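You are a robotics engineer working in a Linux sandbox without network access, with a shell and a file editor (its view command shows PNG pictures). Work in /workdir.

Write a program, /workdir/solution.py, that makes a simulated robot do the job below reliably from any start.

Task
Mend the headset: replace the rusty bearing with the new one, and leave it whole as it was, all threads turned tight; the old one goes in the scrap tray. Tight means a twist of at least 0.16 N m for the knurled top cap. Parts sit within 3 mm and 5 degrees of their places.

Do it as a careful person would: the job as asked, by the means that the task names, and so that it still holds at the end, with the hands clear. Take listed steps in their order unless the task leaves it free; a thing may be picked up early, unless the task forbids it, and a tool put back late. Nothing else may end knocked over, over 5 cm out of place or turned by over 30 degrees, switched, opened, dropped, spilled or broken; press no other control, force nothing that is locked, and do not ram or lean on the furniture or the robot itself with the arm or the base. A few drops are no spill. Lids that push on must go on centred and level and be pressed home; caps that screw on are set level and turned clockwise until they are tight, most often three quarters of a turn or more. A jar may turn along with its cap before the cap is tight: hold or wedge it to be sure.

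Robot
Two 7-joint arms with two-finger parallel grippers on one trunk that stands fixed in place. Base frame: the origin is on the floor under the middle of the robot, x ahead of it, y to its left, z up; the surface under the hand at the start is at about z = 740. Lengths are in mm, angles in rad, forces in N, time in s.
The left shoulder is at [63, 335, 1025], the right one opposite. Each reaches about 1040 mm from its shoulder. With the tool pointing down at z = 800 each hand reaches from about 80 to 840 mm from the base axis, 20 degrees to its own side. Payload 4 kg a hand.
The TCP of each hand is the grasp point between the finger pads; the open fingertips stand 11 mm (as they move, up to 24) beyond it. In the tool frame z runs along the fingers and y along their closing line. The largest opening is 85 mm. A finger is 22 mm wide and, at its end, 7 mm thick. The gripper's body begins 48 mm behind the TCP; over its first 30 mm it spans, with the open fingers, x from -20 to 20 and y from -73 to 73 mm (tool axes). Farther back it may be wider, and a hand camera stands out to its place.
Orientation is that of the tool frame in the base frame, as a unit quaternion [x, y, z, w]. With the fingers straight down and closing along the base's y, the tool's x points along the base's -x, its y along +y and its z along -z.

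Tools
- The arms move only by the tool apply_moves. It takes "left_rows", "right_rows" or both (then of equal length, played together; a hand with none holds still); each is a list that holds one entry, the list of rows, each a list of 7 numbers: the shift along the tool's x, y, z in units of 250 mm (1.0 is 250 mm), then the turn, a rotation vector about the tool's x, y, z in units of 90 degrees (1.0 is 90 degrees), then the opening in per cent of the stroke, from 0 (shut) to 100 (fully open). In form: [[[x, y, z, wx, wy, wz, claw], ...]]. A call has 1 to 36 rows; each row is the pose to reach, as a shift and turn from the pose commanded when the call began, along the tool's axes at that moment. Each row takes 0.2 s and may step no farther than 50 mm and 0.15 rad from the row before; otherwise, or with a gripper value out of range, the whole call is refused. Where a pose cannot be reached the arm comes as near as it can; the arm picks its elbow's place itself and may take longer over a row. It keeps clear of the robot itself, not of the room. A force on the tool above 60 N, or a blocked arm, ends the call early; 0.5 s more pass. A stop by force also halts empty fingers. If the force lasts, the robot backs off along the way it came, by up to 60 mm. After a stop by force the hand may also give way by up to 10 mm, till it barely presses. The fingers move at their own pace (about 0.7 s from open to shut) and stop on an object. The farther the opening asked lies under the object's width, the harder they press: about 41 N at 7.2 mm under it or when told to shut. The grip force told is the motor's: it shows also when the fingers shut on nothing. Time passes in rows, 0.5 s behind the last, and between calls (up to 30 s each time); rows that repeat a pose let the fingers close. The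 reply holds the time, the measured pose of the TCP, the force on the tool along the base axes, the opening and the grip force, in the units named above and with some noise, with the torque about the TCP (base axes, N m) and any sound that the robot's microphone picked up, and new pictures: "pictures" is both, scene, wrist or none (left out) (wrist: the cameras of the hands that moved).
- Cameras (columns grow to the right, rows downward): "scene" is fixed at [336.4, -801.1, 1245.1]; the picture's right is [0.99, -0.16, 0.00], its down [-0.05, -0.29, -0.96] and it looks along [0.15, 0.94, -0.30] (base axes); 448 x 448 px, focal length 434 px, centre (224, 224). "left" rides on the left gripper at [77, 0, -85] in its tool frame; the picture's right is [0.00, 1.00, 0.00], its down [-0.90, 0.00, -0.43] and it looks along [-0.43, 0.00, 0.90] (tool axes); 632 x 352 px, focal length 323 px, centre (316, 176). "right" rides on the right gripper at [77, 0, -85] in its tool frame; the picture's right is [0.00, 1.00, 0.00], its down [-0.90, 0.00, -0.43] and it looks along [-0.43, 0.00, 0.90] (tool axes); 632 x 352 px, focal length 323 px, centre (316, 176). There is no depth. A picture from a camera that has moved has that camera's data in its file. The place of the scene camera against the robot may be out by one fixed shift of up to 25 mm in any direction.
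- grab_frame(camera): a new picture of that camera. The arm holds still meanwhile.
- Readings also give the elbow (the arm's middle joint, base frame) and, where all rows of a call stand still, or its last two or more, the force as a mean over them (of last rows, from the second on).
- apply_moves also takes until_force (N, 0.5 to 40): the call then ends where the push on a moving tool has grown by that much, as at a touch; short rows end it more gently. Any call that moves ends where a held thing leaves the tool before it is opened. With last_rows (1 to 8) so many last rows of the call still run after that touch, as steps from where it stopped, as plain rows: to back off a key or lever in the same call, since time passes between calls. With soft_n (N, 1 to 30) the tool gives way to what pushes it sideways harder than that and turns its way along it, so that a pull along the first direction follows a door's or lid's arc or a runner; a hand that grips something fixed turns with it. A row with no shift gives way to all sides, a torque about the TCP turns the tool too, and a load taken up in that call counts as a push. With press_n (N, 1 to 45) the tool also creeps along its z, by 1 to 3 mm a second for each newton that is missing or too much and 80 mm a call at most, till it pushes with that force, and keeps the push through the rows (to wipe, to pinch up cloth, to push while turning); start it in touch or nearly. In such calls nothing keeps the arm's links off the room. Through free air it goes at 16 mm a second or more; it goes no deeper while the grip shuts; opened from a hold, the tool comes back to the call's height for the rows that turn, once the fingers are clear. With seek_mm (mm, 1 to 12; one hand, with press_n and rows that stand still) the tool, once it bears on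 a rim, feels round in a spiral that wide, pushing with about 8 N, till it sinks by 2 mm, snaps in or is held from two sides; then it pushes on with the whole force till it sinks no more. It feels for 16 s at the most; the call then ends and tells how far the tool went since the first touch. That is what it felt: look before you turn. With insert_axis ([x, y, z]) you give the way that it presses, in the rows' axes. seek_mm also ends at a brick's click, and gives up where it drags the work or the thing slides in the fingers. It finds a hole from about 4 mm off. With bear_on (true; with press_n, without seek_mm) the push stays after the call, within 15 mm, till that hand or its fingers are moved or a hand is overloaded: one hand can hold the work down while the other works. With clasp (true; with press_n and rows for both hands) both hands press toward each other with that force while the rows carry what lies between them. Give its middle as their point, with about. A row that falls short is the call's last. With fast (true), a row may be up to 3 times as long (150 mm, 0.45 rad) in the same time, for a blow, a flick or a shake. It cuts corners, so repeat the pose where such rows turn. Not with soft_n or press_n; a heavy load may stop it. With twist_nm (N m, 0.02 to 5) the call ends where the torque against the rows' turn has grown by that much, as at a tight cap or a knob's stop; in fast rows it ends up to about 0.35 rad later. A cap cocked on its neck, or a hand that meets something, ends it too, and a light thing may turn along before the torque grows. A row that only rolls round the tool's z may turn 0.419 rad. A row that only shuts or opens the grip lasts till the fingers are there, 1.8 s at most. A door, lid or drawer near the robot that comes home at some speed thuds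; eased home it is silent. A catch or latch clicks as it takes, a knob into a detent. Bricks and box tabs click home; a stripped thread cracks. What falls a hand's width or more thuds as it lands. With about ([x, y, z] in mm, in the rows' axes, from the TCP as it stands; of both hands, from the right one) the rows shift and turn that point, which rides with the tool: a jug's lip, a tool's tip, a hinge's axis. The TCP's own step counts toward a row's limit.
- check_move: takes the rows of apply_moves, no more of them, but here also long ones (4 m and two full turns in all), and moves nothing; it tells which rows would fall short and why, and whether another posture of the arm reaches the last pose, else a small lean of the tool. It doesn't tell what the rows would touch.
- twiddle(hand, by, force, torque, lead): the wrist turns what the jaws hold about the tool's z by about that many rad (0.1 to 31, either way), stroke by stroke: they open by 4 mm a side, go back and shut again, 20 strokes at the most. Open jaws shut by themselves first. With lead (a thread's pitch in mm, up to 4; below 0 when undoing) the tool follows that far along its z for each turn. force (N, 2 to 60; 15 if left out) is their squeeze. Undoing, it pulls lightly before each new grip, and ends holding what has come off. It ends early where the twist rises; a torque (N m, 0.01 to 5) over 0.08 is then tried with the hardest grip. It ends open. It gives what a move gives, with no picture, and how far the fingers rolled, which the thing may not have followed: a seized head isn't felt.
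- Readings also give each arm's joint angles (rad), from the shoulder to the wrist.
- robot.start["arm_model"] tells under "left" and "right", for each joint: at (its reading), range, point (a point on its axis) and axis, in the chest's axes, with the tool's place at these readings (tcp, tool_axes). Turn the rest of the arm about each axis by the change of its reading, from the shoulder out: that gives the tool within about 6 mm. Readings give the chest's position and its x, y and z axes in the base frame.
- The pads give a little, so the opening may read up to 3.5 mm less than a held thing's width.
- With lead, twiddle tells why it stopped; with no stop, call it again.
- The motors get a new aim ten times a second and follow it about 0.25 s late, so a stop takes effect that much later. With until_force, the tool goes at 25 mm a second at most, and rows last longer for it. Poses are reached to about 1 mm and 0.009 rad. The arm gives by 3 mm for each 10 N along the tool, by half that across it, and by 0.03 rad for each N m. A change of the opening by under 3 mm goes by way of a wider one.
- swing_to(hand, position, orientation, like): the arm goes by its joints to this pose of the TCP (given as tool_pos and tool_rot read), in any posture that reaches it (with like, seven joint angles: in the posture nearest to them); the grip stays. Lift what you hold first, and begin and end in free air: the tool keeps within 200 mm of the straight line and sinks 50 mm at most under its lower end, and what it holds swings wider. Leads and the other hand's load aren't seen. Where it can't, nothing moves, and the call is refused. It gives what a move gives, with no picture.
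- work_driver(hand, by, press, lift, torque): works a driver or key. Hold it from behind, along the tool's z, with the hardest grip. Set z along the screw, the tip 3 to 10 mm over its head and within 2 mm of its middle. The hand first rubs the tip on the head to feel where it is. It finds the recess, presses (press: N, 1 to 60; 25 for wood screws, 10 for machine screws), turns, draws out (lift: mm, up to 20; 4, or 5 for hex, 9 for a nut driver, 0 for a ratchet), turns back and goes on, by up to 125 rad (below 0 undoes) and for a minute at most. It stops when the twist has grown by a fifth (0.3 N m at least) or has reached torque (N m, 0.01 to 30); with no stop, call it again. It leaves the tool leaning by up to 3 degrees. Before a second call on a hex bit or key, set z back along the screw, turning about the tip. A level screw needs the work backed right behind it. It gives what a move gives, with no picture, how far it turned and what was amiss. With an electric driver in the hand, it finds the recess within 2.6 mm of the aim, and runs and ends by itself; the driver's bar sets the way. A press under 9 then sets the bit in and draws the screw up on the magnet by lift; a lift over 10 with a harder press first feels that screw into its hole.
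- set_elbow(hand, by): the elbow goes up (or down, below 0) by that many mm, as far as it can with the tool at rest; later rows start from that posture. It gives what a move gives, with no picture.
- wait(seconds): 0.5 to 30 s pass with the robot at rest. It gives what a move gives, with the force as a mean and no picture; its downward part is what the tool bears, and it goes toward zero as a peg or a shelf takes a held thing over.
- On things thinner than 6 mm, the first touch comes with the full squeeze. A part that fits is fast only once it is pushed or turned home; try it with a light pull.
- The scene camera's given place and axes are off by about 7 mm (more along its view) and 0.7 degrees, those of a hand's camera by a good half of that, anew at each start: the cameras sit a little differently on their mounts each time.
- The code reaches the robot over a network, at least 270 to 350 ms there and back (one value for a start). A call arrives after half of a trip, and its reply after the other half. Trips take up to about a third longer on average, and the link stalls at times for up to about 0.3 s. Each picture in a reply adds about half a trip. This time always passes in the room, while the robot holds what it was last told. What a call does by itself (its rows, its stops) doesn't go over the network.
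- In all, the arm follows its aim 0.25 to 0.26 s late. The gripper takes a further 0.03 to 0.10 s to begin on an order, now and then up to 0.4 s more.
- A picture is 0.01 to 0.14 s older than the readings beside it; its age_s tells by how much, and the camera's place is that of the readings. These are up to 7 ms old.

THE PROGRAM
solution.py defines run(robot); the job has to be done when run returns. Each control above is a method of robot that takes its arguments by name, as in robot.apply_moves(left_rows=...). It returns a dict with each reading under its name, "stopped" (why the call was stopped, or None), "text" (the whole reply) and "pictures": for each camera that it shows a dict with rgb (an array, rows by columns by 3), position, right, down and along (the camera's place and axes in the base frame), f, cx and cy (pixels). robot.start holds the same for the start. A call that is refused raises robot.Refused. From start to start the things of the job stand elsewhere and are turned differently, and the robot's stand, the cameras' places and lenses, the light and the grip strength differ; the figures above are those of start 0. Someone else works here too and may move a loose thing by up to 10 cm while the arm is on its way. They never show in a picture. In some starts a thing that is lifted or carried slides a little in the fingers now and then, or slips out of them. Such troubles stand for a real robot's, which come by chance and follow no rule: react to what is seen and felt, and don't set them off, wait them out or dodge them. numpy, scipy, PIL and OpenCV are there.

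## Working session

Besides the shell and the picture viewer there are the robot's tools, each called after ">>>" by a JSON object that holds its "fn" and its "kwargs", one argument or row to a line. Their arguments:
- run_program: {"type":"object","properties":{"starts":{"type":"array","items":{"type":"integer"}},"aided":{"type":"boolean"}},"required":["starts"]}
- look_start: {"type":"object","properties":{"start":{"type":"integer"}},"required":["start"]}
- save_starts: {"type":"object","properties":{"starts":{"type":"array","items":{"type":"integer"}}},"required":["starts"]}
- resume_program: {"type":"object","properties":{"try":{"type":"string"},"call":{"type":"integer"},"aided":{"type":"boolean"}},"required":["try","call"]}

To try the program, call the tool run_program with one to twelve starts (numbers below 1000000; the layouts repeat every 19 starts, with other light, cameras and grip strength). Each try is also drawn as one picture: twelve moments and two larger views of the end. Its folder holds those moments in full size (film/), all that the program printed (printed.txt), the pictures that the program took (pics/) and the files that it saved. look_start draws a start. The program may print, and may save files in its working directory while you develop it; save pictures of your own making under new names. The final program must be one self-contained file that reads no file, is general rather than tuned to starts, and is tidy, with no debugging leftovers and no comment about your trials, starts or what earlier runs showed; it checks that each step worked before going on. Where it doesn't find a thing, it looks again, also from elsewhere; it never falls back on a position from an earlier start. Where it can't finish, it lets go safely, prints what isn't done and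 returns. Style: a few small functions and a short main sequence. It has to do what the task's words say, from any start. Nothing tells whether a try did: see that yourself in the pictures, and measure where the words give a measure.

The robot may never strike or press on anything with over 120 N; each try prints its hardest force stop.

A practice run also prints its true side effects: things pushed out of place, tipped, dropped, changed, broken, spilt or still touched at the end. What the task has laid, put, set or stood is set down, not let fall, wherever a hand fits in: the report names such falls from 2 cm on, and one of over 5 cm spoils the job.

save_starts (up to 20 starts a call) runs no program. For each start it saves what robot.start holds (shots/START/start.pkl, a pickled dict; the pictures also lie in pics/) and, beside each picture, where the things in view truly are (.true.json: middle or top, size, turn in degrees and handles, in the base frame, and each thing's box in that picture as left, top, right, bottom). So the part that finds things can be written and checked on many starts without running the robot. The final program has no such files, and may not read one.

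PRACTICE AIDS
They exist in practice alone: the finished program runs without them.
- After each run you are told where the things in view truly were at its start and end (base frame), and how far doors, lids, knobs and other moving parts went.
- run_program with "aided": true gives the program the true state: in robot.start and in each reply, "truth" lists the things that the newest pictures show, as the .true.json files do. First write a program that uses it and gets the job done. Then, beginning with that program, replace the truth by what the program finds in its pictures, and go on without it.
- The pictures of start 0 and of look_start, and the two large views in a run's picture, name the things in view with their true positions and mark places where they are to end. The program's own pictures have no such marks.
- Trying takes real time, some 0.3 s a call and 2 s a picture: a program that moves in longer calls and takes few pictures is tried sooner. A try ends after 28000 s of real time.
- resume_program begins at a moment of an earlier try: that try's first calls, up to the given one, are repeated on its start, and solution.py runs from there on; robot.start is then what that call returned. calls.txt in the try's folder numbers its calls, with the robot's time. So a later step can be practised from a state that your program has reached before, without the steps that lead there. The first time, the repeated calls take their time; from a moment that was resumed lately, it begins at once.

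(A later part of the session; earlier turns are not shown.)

View /workdir/view/m0.png

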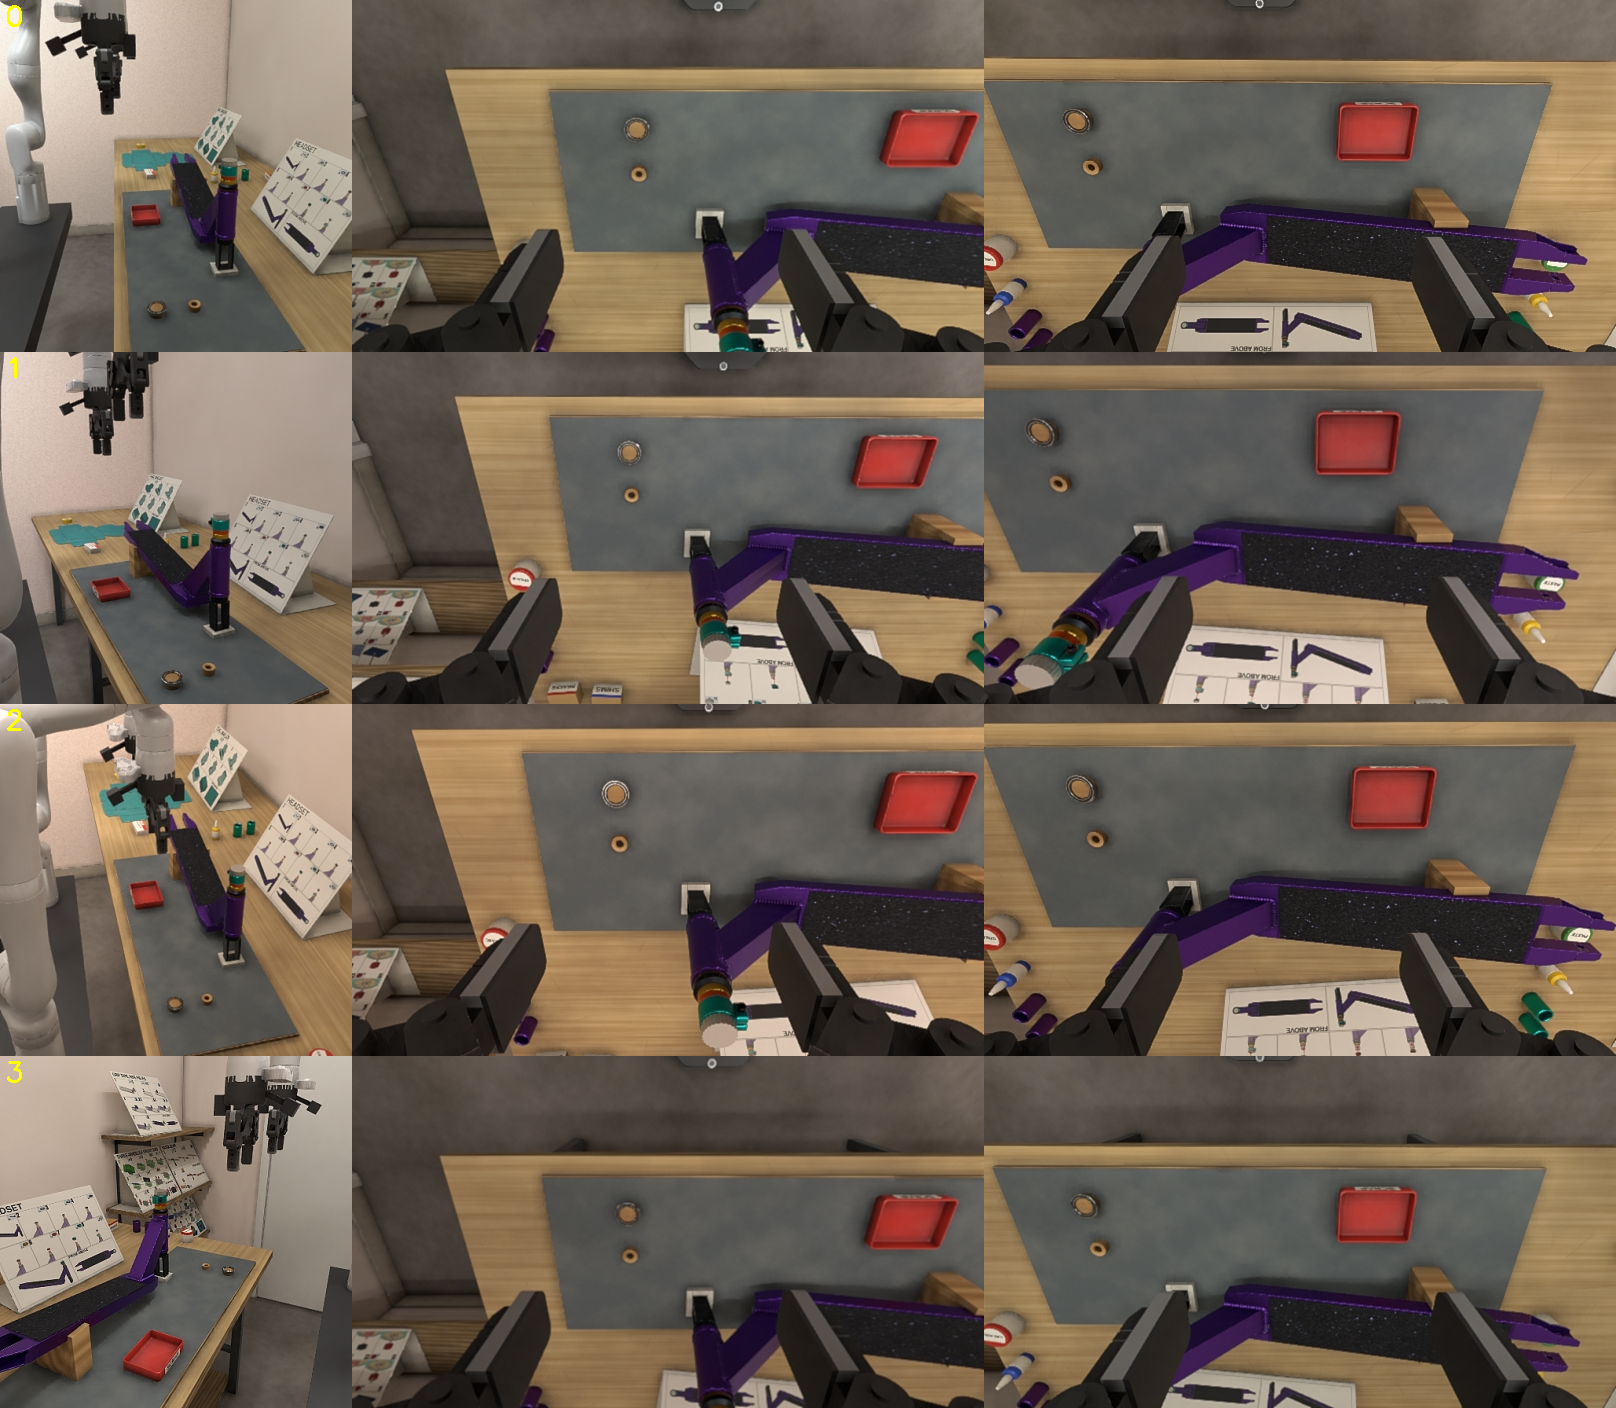

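View /workdir/view/m4.png

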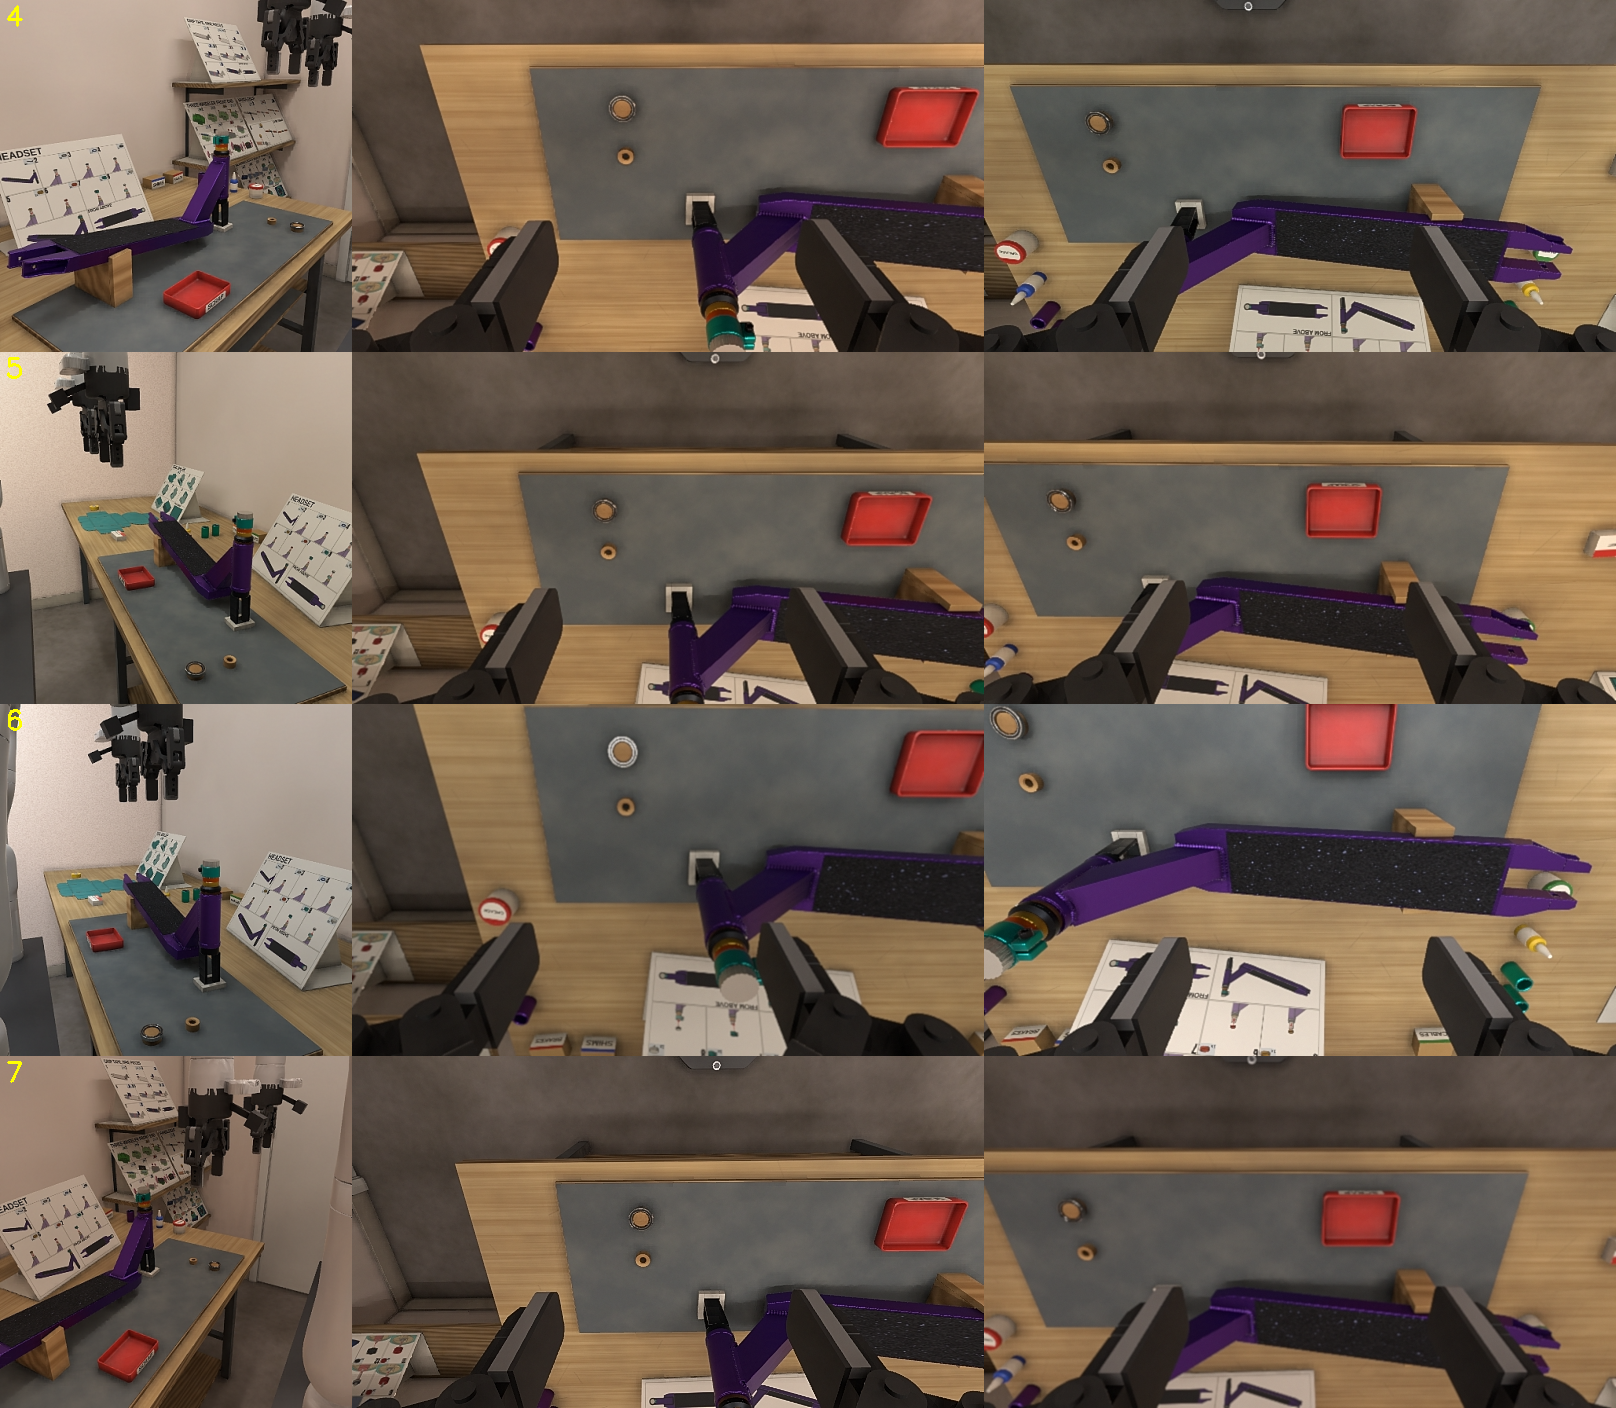

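```bash
cd /workdir; mkdir -p dev; cat > dev/base.py <<'E'
import numpy as np, cv2
from scipy.spatial.transform import Rotation as Rot

DOWN = np.diag([-1.0, 1.0, -1.0])
def rz(deg): return Rot.from_euler('z', deg, degrees=True).as_matrix()
def ry(deg): return Rot.from_euler('y', deg, degrees=True).as_matrix()
def rx(deg): return Rot.from_euler('x', deg, degrees=True).as_matrix()

class Hand:
    def __init__(s, robot, side):
        s.robot, s.side = robot, side
        s.take(robot.start); s.claw = min(100, s.opening/0.85)
    def take(s, r):
        s.r = r
        s.pos = np.array(r[s.side+'_tool_pos'], float)
        s.R = Rot.from_quat(r[s.side+'_tool_rot']).as_matrix()
        s.force = np.array(r[s.side+'_ft_force'], float)
        s.torque = np.array(r[s.side+'_ft_torque'], float)
        s.opening = r[s.side+'_opening']
        return r
    def rows(s, rows, **kw):
        kw.setdefault('pictures', 'none')
        return s.take(s.robot.apply_moves(**{s.side+'_rows': [[[float(v) for v in r] for r in rows]]}, **kw))
    def go(s, pos=None, R=None, claw=None, step=40, hold=0, **kw):
        pos = s.pos if pos is None else np.array(pos, float)
        R = s.R if R is None else R
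        if claw is not None: s.claw = claw
        d = s.R.T @ (pos - s.pos); w = Rot.from_matrix(s.R.T @ R).as_rotvec()
        n = int(max(1, np.ceil(np.linalg.norm(d)/step), np.ceil(np.linalg.norm(w)/0.14)))
        rows = [[*(d*k/n/250), *(w*k/n/(np.pi/2)), s.claw] for k in range(1, n+1)]
        return s.rows(rows + [rows[-1]]*hold, **kw)
    def pic(s):
        r = s.robot.grab_frame(camera=s.side)
        return r['pictures'][s.side]
    def show(s, tag=''):
        print(tag, 't', s.r['t'], 'pos', s.pos, 'rv', np.round(Rot.from_matrix(s.R@DOWN.T).as_rotvec(degrees=True),2), 'F', s.force, 'T', s.torque, 'open', s.opening, 'gf', s.r[s.side+'_gripper_force'], 'q7', s.r[s.side+'_joint angles'][6], 'stopped', s.r['stopped'])
def cam_to(p, R):
    return np.array(p, float) - R @ np.array([77, 0, -85.])
E
cat dev/base.py > solution.py; cat >> solution.py <<'E'
def run(robot):
    print([m for m in dir(robot) if not m.startswith('_')])
    h = Hand(robot, 'right')
    X, Y = 501, -40
    def look(cp, R, tag):
        h.go(cam_to(cp, R), R, hold=1); h.show(tag); h.pic()
    look([X-80, Y, 1230], DOWN, 'above')
    print(h.r['text'])
    look([X-77, Y, 1160], DOWN, 'above2')
    look([X-50, Y+130, 1200], ry(-25)@DOWN, 'card')
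    look([X+30, Y+130, 1130], ry(-30)@DOWN, 'card2')
    look([X-50, Y+130, 1200], ry(-25)@DOWN, 'card')
    look([X-200, Y, 1200], ry(-25)@DOWN, 'x')
    look([X-200, Y, 1000], ry(-60)@DOWN, 'side')
    look([X-140, Y, 990], ry(-60)@DOWN, 'side')
    look([X-200, Y-130, 1050], DOWN, 'x')
    look([X-230, Y-130, 900], DOWN, 'new')
    look([X-280, Y-130, 900], DOWN, 'new')
E
```

```text
(no output)
```

>>> {"fn": "run_program", "kwargs": {
  "starts": [8],
  "aided": true
}}

```text
start 8: the program ran to its end; ended at 28 s after 22 calls; force stops 0; side effects: none; picture: runs/002_start8/film.png
truly, at the start (base frame, mm): new bearing middle [316.0, -170.0, 765.0], turned -90.0 degrees; black dust cover middle [501.0, -40.0, 982.0], turned -90.0 degrees; gold steerer spacer middle [501.0, -40.0, 993.0], turned -90.0 degrees; orange steerer spacer middle [501.0, -40.0, 1003.0], turned -90.0 degrees; teal collar clamp middle [501.0, -33.0, 1019.0], turned -90.0 degrees; knurled top cap middle [501.0, -40.0, 1031.0], turned -90.0 degrees; rusty bearing middle [501.0, -40.0, 972.0], turned -90.0 degrees; scrap tray top [331.0, 300.0, 756.0], turned 90.0 degrees; purple scooter frame middle [501.0, 263.0, 890.0], turned -90.0 degrees; headset kit board middle [416.0, 130.0, 800.0], turned -90.0 degrees; scrap tray middle [331.0, 300.0, 764.0], turned -90.0 degrees
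truly, at the end (base frame, mm): new bearing middle [316.0, -170.0, 765.0], turned -90.0 degrees; black dust cover middle [501.0, -40.0, 982.0], turned -90.0 degrees; gold steerer spacer middle [501.0, -40.0, 993.0], turned -90.0 degrees; orange steerer spacer middle [501.0, -40.0, 1003.0], turned -90.0 degrees; teal collar clamp middle [501.0, -33.0, 1019.0], turned -90.0 degrees; knurled top cap middle [501.0, -40.0, 1031.0], turned -90.0 degrees; rusty bearing middle [501.0, -40.0, 972.0], turned -90.0 degrees; scrap tray top [331.0, 300.0, 756.0], turned 90.0 degrees; purple scooter frame middle [501.0, 263.0, 890.0], turned -90.0 degrees; grease pot middle [576.0, -405.0, 762.0], turned -100.0 degrees; headset kit board middle [416.0, 130.0, 800.0], turned -90.0 degrees; scrap tray middle [331.0, 300.0, 764.0], turned -90.0 degrees; threadlock dropper middle [676.0, -410.0, 779.0], turned 90.0 degrees
['Refused', 'start']
above t 1.9 pos [ 495.6  -39.5 1145. ] rv [0. 0. 0.] F [-0.1  0.2  1.4] T [ 0.02 -0.01 -0.05] open 85.0 gf 0.1 q7 2.548 stopped None
t: 1.9
left_tool_pos: [343.0, 154.2, 1177.3]
left_tool_rot: [0.0, 1.0, 0.0, 0.0]
left_ft_force: [0.3, -0.1, -0.6]
left_ft_torque: [-0.03, 0.02, 0.0]
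left_opening: 85.2
left_gripper_force: 0.1
left_joint angles: [0.607, 0.051, 0.061, 1.388, -0.003, 1.703, 2.594]
left_elbow: [82.6, 322.3, 1444.8]
right_tool_pos: [495.6, -39.5, 1145.0]
right_tool_rot: [0.0, 1.0, 0.0, 0.0]
right_ft_force: [-0.1, 0.2, 1.4]
right_ft_torque: [0.02, -0.01, -0.05]
right_opening: 85.0
right_gripper_force: 0.1
right_joint angles: [0.574, 0.543, -0.028, 0.806, 0.016, 1.792, 2.548]
right_elbow: [243.5, -218.6, 1384.0]
right joints allow a turn about the tool's z of: [6.109, -0.524]
chest position: [0.0, -0.0, 1024.9]
chest axes: [[1.0, 0.0, 0.0], [0.0, 1.0, 0.0], [0.0, 0.0, 1.0]]
above2 t 3.9 pos [ 502.9  -41.1 1073.7] rv [-0.11  0.    0.  ] F [-0.8  0.4  0.2] T [ 0.02 -0.02 -0.01] open 85.0 gf 0.1 q7 2.562 stopped None
card t 6.5 pos [ 556.    90.3 1157.1] rv [ -0.23 -25.07  -0.12] F [-0.1  0.3 -0.7] T [0.   0.03 0.  ] open 85.0 gf 0.1 q7 2.335 stopped None
card2 t 8.6 pos [ 639.2   90.5 1092.7] rv [  0.23 -30.02   0.  ] F [-0.2  0.2  0.6] T [-0.02  0.02  0.02] open 85.0 gf 0.1 q7 2.346 stopped None
card t 11.0 pos [ 559.    89.6 1156.7] rv [  0.   -24.96   0.35] F [ 0.4 -0.7  0.8] T [0.01 0.   0.  ] open 85.0 gf 0.0 q7 2.351 stopped None
x t 13.8 pos [ 406.8  -37.8 1157. ] rv [  0.12 -24.82  -0.12] F [ 0.9  0.4 -0.2] T [0.03 0.   0.03] open 85.0 gf 0.1 q7 2.162 stopped None
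side t 16.9 pos [ 412.2  -40.6 1023.9] rv [  0.12 -60.26   0.12] F [ 0.1 -0.8  0.3] T [0.   0.02 0.  ] open 85.0 gf 0.1 q7 0.759 stopped None
side t 18.9 pos [ 473.   -41.  1014.7] rv [ -0.24 -59.84  -0.36] F [-0.6  0.2  0. ] T [0.   0.02 0.  ] open 85.0 gf 0.1 q7 0.766 stopped None
x t 22.6 pos [ 379.7 -168.8  964.2] rv [ 0.   -0.34  0.11] F [-0.7 -0.1  0.9] T [ 0.01  0.02 -0.03] open 85.0 gf 0.0 q7 2.599 stopped None
new t 25.1 pos [ 343.7 -171.8  814.1] rv [0.   0.34 0.11] F [0.2 0.8 0.5] T [-0.01  0.   -0.01] open 85.0 gf 0.0 q7 2.421 stopped None
new t 27.1 pos [ 298.9 -170.   816.4] rv [ 0.   -0.11  0.11] F [0.6 0.2 0. ] T [-0.01  0.03  0.02] open 85.0 gf 0.1 q7 2.323 stopped None
```

```bash
cd /workdir; ls runs/002_start8 runs/002_start8/pics; cat runs/002_start8/calls.txt | head -30; cat > dev/m.py <<'E'
import sys,cv2,numpy as np,glob
# m.py out cols scale files...
out,cols,sc=sys.argv[1],int(sys.argv[2]),float(sys.argv[3])
ims=[]
for f in sys.argv[4:]:
    crop=None
    if '@' in f: f,c=f.split('@'); crop=list(map(int,c.split(',')))
    im=cv2.imread(f)
    if crop: im=im[crop[1]:crop[3],crop[0]:crop[2]]
    im=cv2.resize(im,None,fx=sc,fy=sc,interpolation=cv2.INTER_CUBIC if sc>1 else cv2.INTER_AREA)
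    cv2.putText(im,f.split('/')[-1][:-4],(4,14),0,0.5,(0,255,255),1)
    ims.append(im)
H=max(i.shape[0] for i in ims);W=max(i.shape[1] for i in ims)
ims=[cv2.copyMakeBorder(i,0,H-i.shape[0],0,W-i.shape[1],0) for i in ims]
while len(ims)%cols: ims.append(np.zeros_like(ims[0]))
cv2.imwrite(out,np.vstack([np.hstack(ims[i:i+cols]) for i in range(0,len(ims),cols)]))
E
python3 dev/m.py view/a.png 3 1 runs/002_start8/pics/0[0-9]*_right.png
```

```text
runs/002_start8:
calls.txt
film
film.png
pics
printed.txt
solution.py

runs/002_start8/pics:
000_left.json
000_left.png
000_right.json
000_right.png
000_scene.json
000_scene.png
002_right.json
002_right.png
004_right.json
004_right.png
007_right.json
007_right.png
009_right.json
009_right.png
011_right.json
011_right.png
014_right.json
014_right.png
016_right.json
016_right.png
018_right.json
018_right.png
021_right.json
021_right.png
024_right.json
024_right.png
026_right.json
026_right.png
1 1.9 s apply_moves
2 2.2 s grab_frame
3 3.9 s apply_moves
4 4.3 s grab_frame
5 6.5 s apply_moves
6 6.8 s grab_frame
7 8.6 s apply_moves
8 8.9 s grab_frame
9 11.0 s apply_moves
10 11.4 s grab_frame
11 13.8 s apply_moves
12 14.2 s grab_frame
13 16.9 s apply_moves
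14 17.2 s grab_frame
15 18.9 s apply_moves
16 19.2 s grab_frame
17 22.6 s apply_moves
18 23.0 s grab_frame
19 25.1 s apply_moves
20 25.4 s grab_frame
21 27.1 s apply_moves
22 27.6 s grab_frame
```

View /workdir/view/a.png

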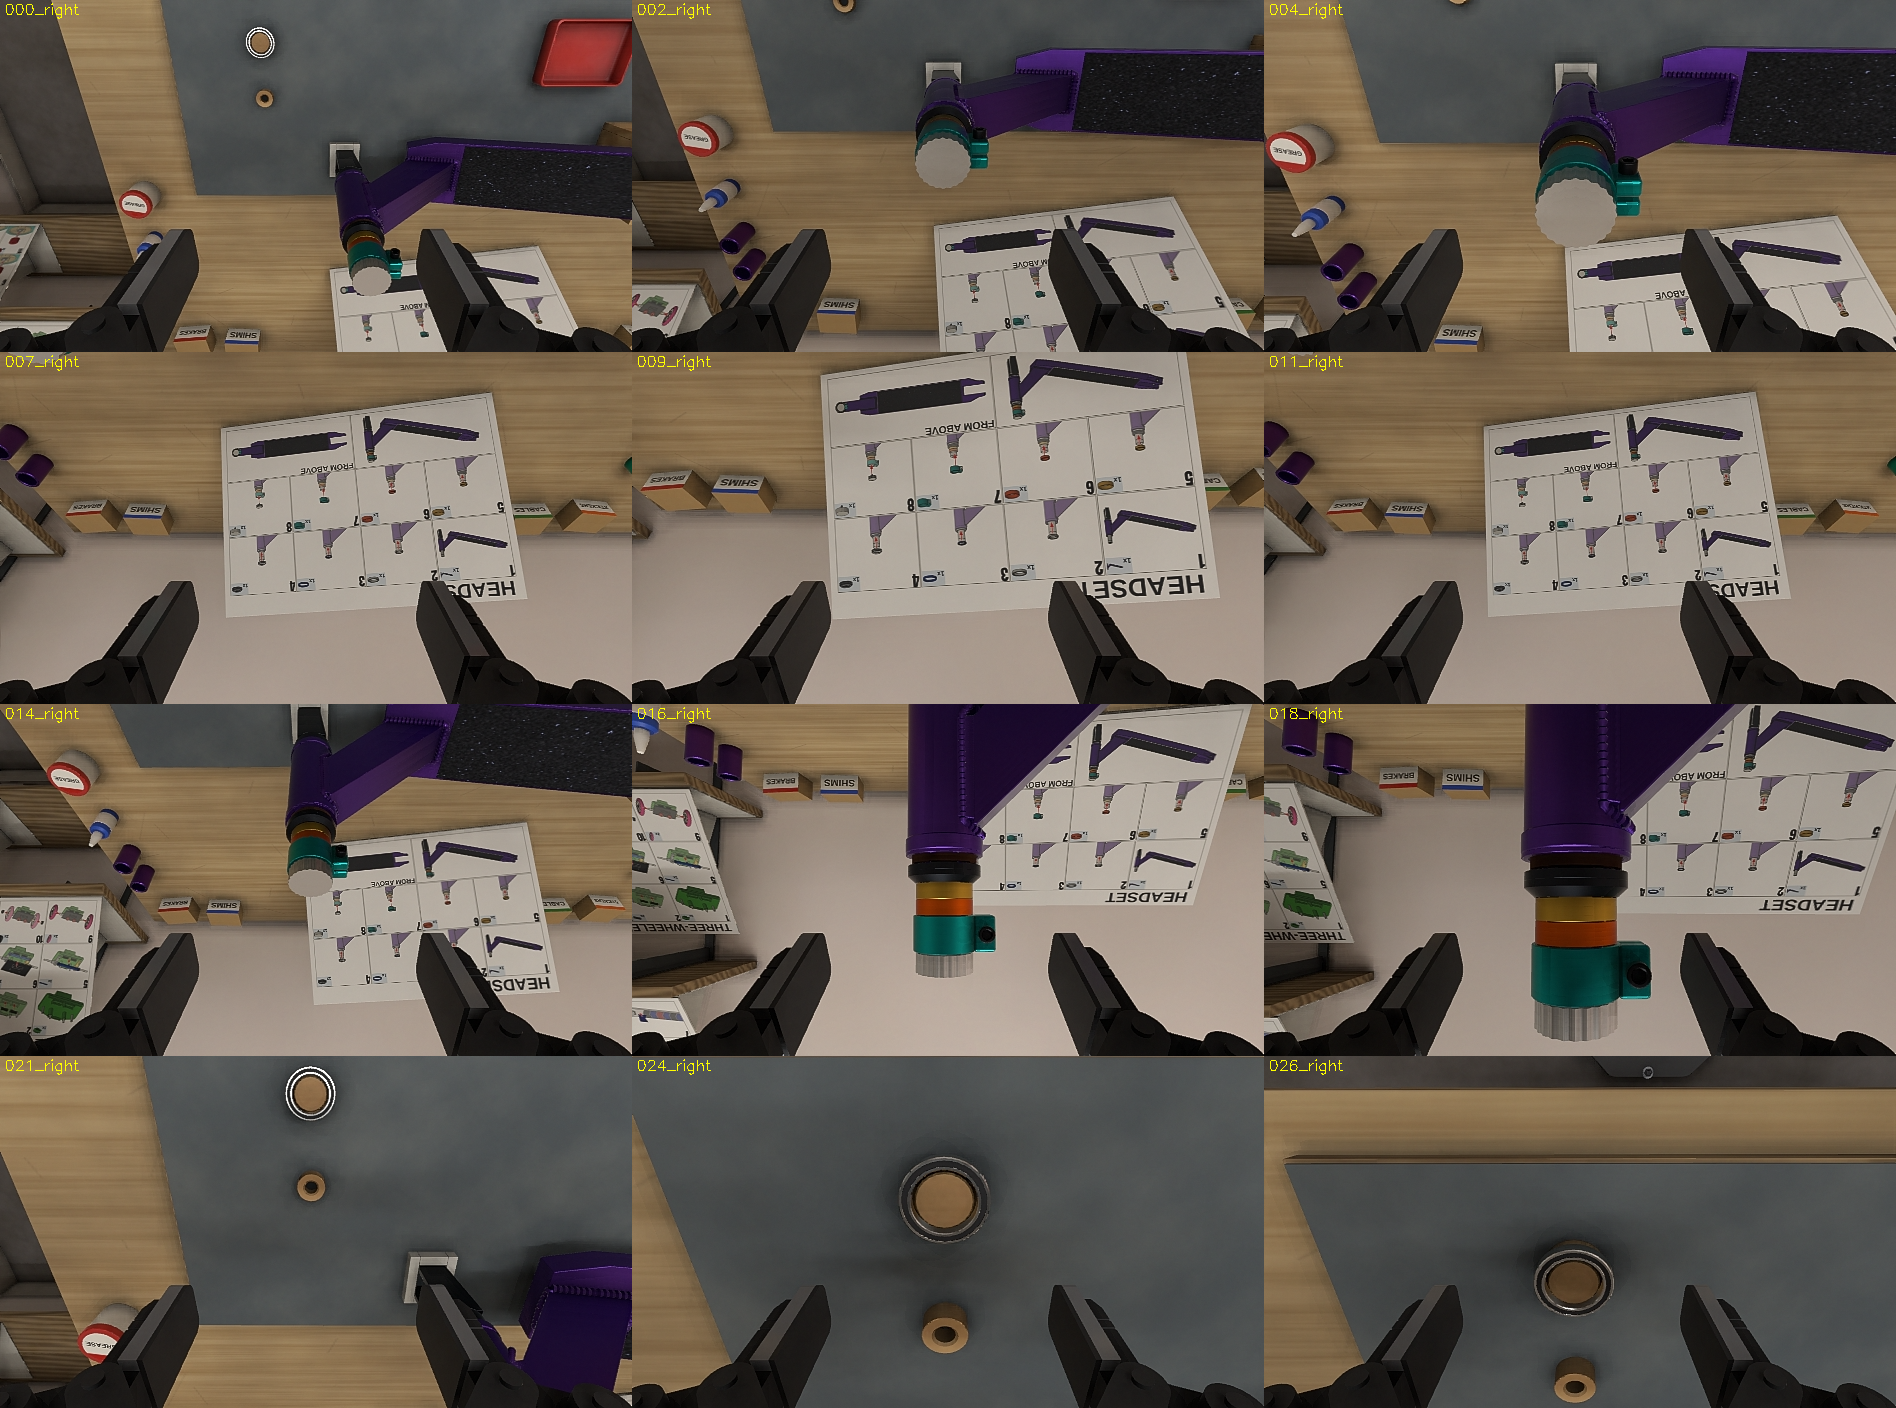

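```bash
cd /workdir; python3 -c "
import cv2,numpy as np
a=cv2.imread('runs/002_start8/pics/009_right.png')[0:280,180:600][::-1,::-1]
b=cv2.imread('runs/002_start8/pics/018_right.png')[72:352,230:410][::-1,::-1]
cv2.imwrite('view/a.png',cv2.resize(np.hstack([a,b]),None,fx=3,fy=3,interpolation=cv2.INTER_CUBIC))"
```

```text
(no output)
```

View /workdir/view/a.png

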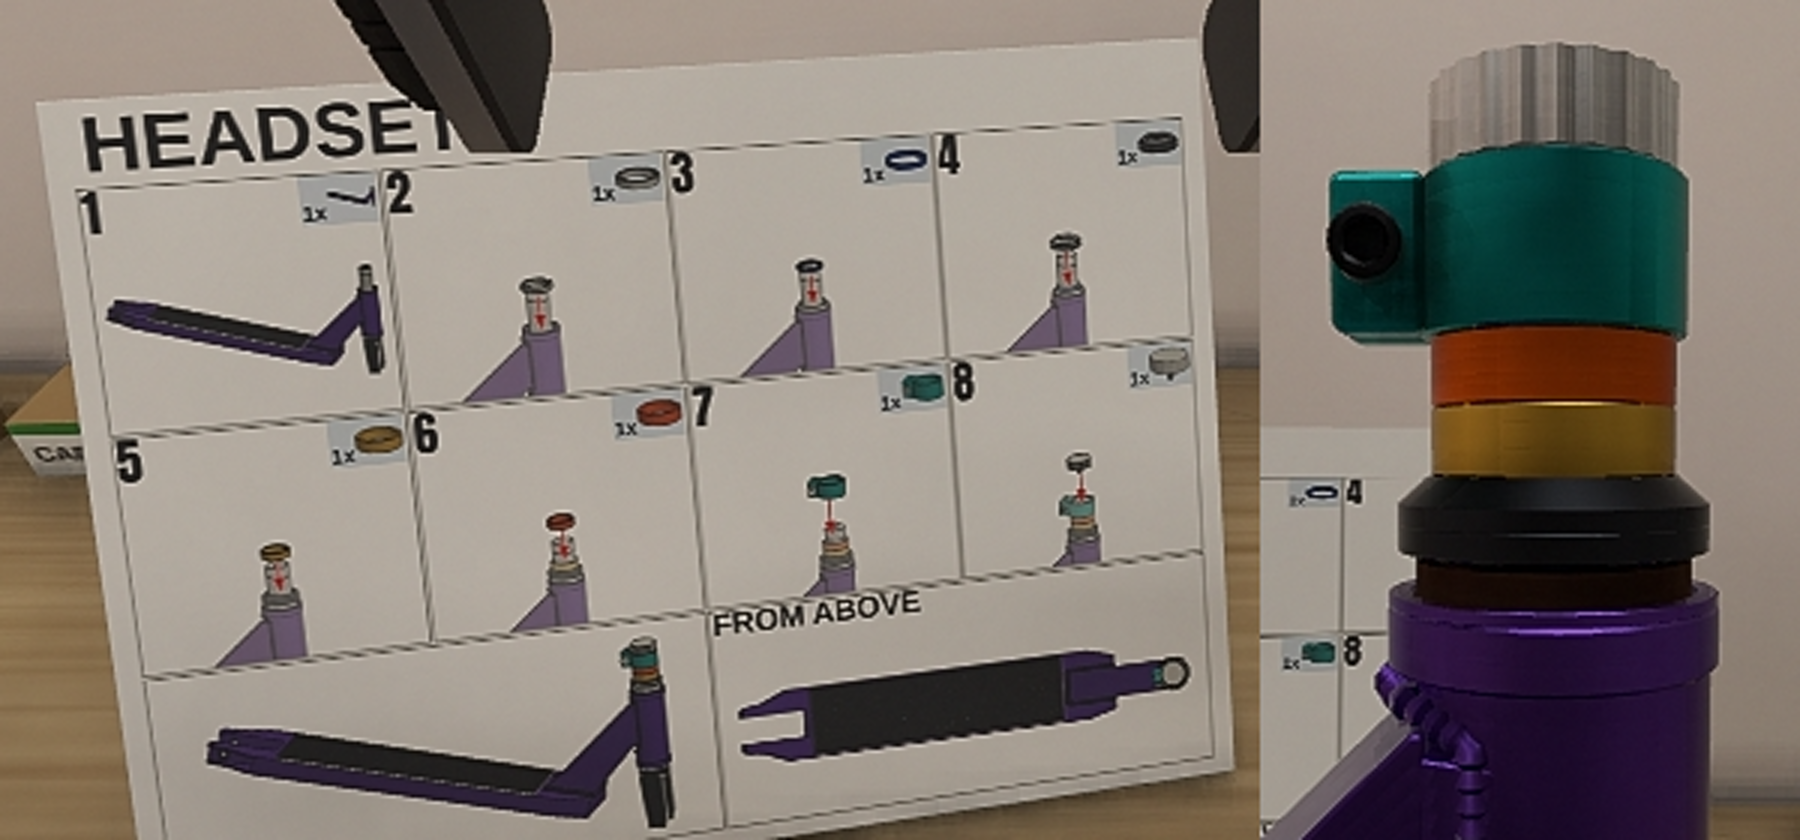

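```bash
cd /workdir; cat dev/base.py > solution.py; cat >> solution.py <<'E'
def run(robot):
    h = Hand(robot, 'right')
    X, Y = 501, -40
    h.go([380,-260,900], DOWN, hold=1); h.show('a')
    for i in range(3):
        h.go([380,-260,900], DOWN); h.show('servo')
    for i in range(2):
        h.take(robot.wait(seconds=0.5)); h.show('wait')
    for i in range(2):
        h.rows([[0,0,0,0,0,0,100]]); h.show('zero')
    for i in range(5):
        h.rows([[0.3/250,0,0,0,0,0,100]]); h.show('0.3')
    for i in range(3):
        h.rows([[-0.3/250,0,0,0,0,0,100]]); h.show('-0.3')
    for c in (100, 60, 42, 0):
        h.go([380,-260,785], DOWN, claw=c, hold=3); h.show('pre')
        h.go([380,-260,755], DOWN, step=2, until_force=4); h.show('touch%d'%c); print([l for l in h.r['text'].split('\n') if not l.startswith(('left','chest','right_'))])
        h.take(robot.wait(seconds=0.5)); h.show('wait')
        h.rows([[0,0,-10/250,0,0,0,c]]); h.show('up10')
    h.go([380,-200,1100], DOWN, claw=70)
    h.go([X,Y,1100], DOWN)
    h.go([X,Y,1056], DOWN); h.show('at')
    h.go([X,Y,1056], DOWN); h.show('at')
    h.go([X,Y,1056], DOWN); h.show('at')
    h.go(claw=35,hold=3); h.show('grip'); h.pic()
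    h.take(robot.twiddle(hand='right', by=-31, lead=-1.0, force=30)); h.show('tw'); print(h.r['text']); h.pic()
    print([t for t in h.r.get('truth',[])])
E
```

```text
(no output)
```

>>> {"fn": "run_program", "kwargs": {
  "starts": [8],
  "aided": true
}}

```text
start 8: the program ran to its end; ended at 121 s after 41 calls; force stops 0; side effects: none; picture: runs/003_start8/film.png
truly, at the start (base frame, mm): new bearing middle [316.0, -170.0, 765.0], turned -90.0 degrees; black dust cover middle [501.0, -40.0, 982.0], turned -90.0 degrees; gold steerer spacer middle [501.0, -40.0, 993.0], turned -90.0 degrees; orange steerer spacer middle [501.0, -40.0, 1003.0], turned -90.0 degrees; teal collar clamp middle [501.0, -33.0, 1019.0], turned -90.0 degrees; knurled top cap middle [501.0, -40.0, 1031.0], turned -90.0 degrees; rusty bearing middle [501.0, -40.0, 972.0], turned -90.0 degrees; scrap tray top [331.0, 300.0, 756.0], turned 90.0 degrees; purple scooter frame middle [501.0, 263.0, 890.0], turned -90.0 degrees; headset kit board middle [416.0, 130.0, 800.0], turned -90.0 degrees; scrap tray middle [331.0, 300.0, 764.0], turned -90.0 degrees
truly, at the end (base frame, mm): new bearing middle [316.0, -170.0, 765.0], turned -90.0 degrees; black dust cover middle [501.0, -40.0, 982.0], turned -90.0 degrees; gold steerer spacer middle [501.0, -40.0, 993.0], turned -90.0 degrees; orange steerer spacer middle [501.0, -40.0, 1003.0], turned -90.0 degrees; teal collar clamp middle [501.0, -34.0, 1019.0], turned -90.0 degrees; knurled top cap middle [501.0, -40.0, 1033.0], turned 123.0 degrees; rusty bearing middle [501.0, -40.0, 972.0], turned -90.0 degrees; scrap tray top [331.0, 300.0, 756.0], turned 90.0 degrees; purple scooter frame middle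 [501.0, 263.0, 890.0], turned -90.0 degrees; headset kit board middle [416.0, 130.0, 800.0], turned -90.0 degrees; headset leaflet middle [819.0, 159.0, 873.0], turned -82.0 degrees; scrap tray middle [331.0, 300.0, 764.0], turned -90.0 degrees
3.0, 154.1, 1177.2]
left_tool_rot: [0.0, 1.0, 0.0, 0.0]
left_ft_force: [0.3, -0.2, -1.1]
left_mean force: [0.03, 0.12, 0.02]
left_ft_torque: [0.0, 0.0, 0.0]
left_opening: 85.2
left_gripper_force: 0.0
left_joint angles: [0.607, 0.051, 0.061, 1.388, -0.003, 1.703, 2.594]
left_elbow: [82.6, 322.3, 1444.8]
right_tool_pos: [501.0, -39.8, 1058.2]
right_tool_rot: [-0.264, 0.965, 0.005, -0.002]
right_ft_force: [0.7, -0.4, -0.8]
right_mean force: [0.11, -0.02, 0.17]
right_ft_torque: [0.0, -0.03, -0.05]
right_opening: 53.5
right_gripper_force: 0.1
right_joint angles: [0.229, 0.628, -0.716, 1.077, 0.384, 1.562, 2.833]
right_elbow: [300.7, -281.0, 1368.9]
chest position: [0.0, -0.0, 1024.9]
chest axes: [[1.0, 0.0, 0.0], [0.0, 1.0, 0.0], [0.0, 0.0, 1.0]]
fingers rolled: -9.966
strokes: 5
[{'name': 'new bearing', 'centre': [316.0, -170.0, 765.0], 'size': [40.0, 40.0, 7.0], 'yaw': -90.0, 'tilt': 0, 'foot_top_z': [762.0, 769.0]}, {'name': 'black dust cover', 'centre': [501.0, -40.0, 982.0], 'size': [44.0, 44.0, 11.0], 'yaw': -90.0, 'tilt': 0, 'foot_top_z': [977.0, 988.0]}, {'name': 'gold steerer spacer', 'centre': [501.0, -40.0, 993.0], 'size': [35.0, 35.0, 10.0], 'yaw': -90.0, 'tilt': 0, 'foot_top_z': [988.0, 998.0]}, {'name': 'orange steerer spacer', 'centre': [501.0, -40.0, 1003.0], 'size': [35.0, 35.0, 10.0], 'yaw': -90.0, 'tilt': 0, 'foot_top_z': [998.0, 1008.0]}, {'name': 'teal collar clamp', 'centre': [501.0, -34.0, 1019.0], 'size': [50.0, 38.0, 22.0], 'yaw': -90.0, 'tilt': 0, 'foot_top_z': [1008.0, 1030.0]}, {'name': 'knurled top cap', 'centre':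 [501.0, -40.0, 1033.0], 'size': [36.0, 36.0, 23.0], 'yaw': 123.0, 'tilt': 0, 'foot_top_z': [1021.0, 1044.0]}, {'name': 'rusty bearing', 'centre': [501.0, -40.0, 972.0], 'size': [40.0, 40.0, 7.0], 'yaw': -90.0, 'tilt': 0, 'foot_top_z': [969.0, 976.0]}, {'name': 'scrap tray', 'top': [331.0, 300.0, 756.0], 'size': [110.0, 80.0], 'yaw': 90.0}, {'name': 'purple scooter frame', 'centre': [501.0, 263.0, 890.0], 'size': [652.0, 102.0, 276.0], 'yaw': -90.0, 'tilt': 0, 'foot_top_z': [752.0, 1028.0]}, {'name': 'headset kit board', 'centre': [416.0, 130.0, 800.0], 'size': [880.0, 320.0, 119.0], 'yaw': -90.0, 'tilt': 0, 'foot_top_z': [740.0, 859.0]}, {'name': 'headset leaflet', 'centre': [819.0, 159.0, 873.0], 'size': [420.0, 193.0, 265.0], 'yaw': -82.0, 'tilt': 0, 'foot_top_z': [740.0, 1005.0]}, {'name': 'scrap tray', 'centre': [331.0, 300.0, 764.0], 'size': [120.0, 90.0, 25.0], 'yaw': -90.0, 'tilt': 0, 'foot_top_z': [752.0, 777.0]}]
```

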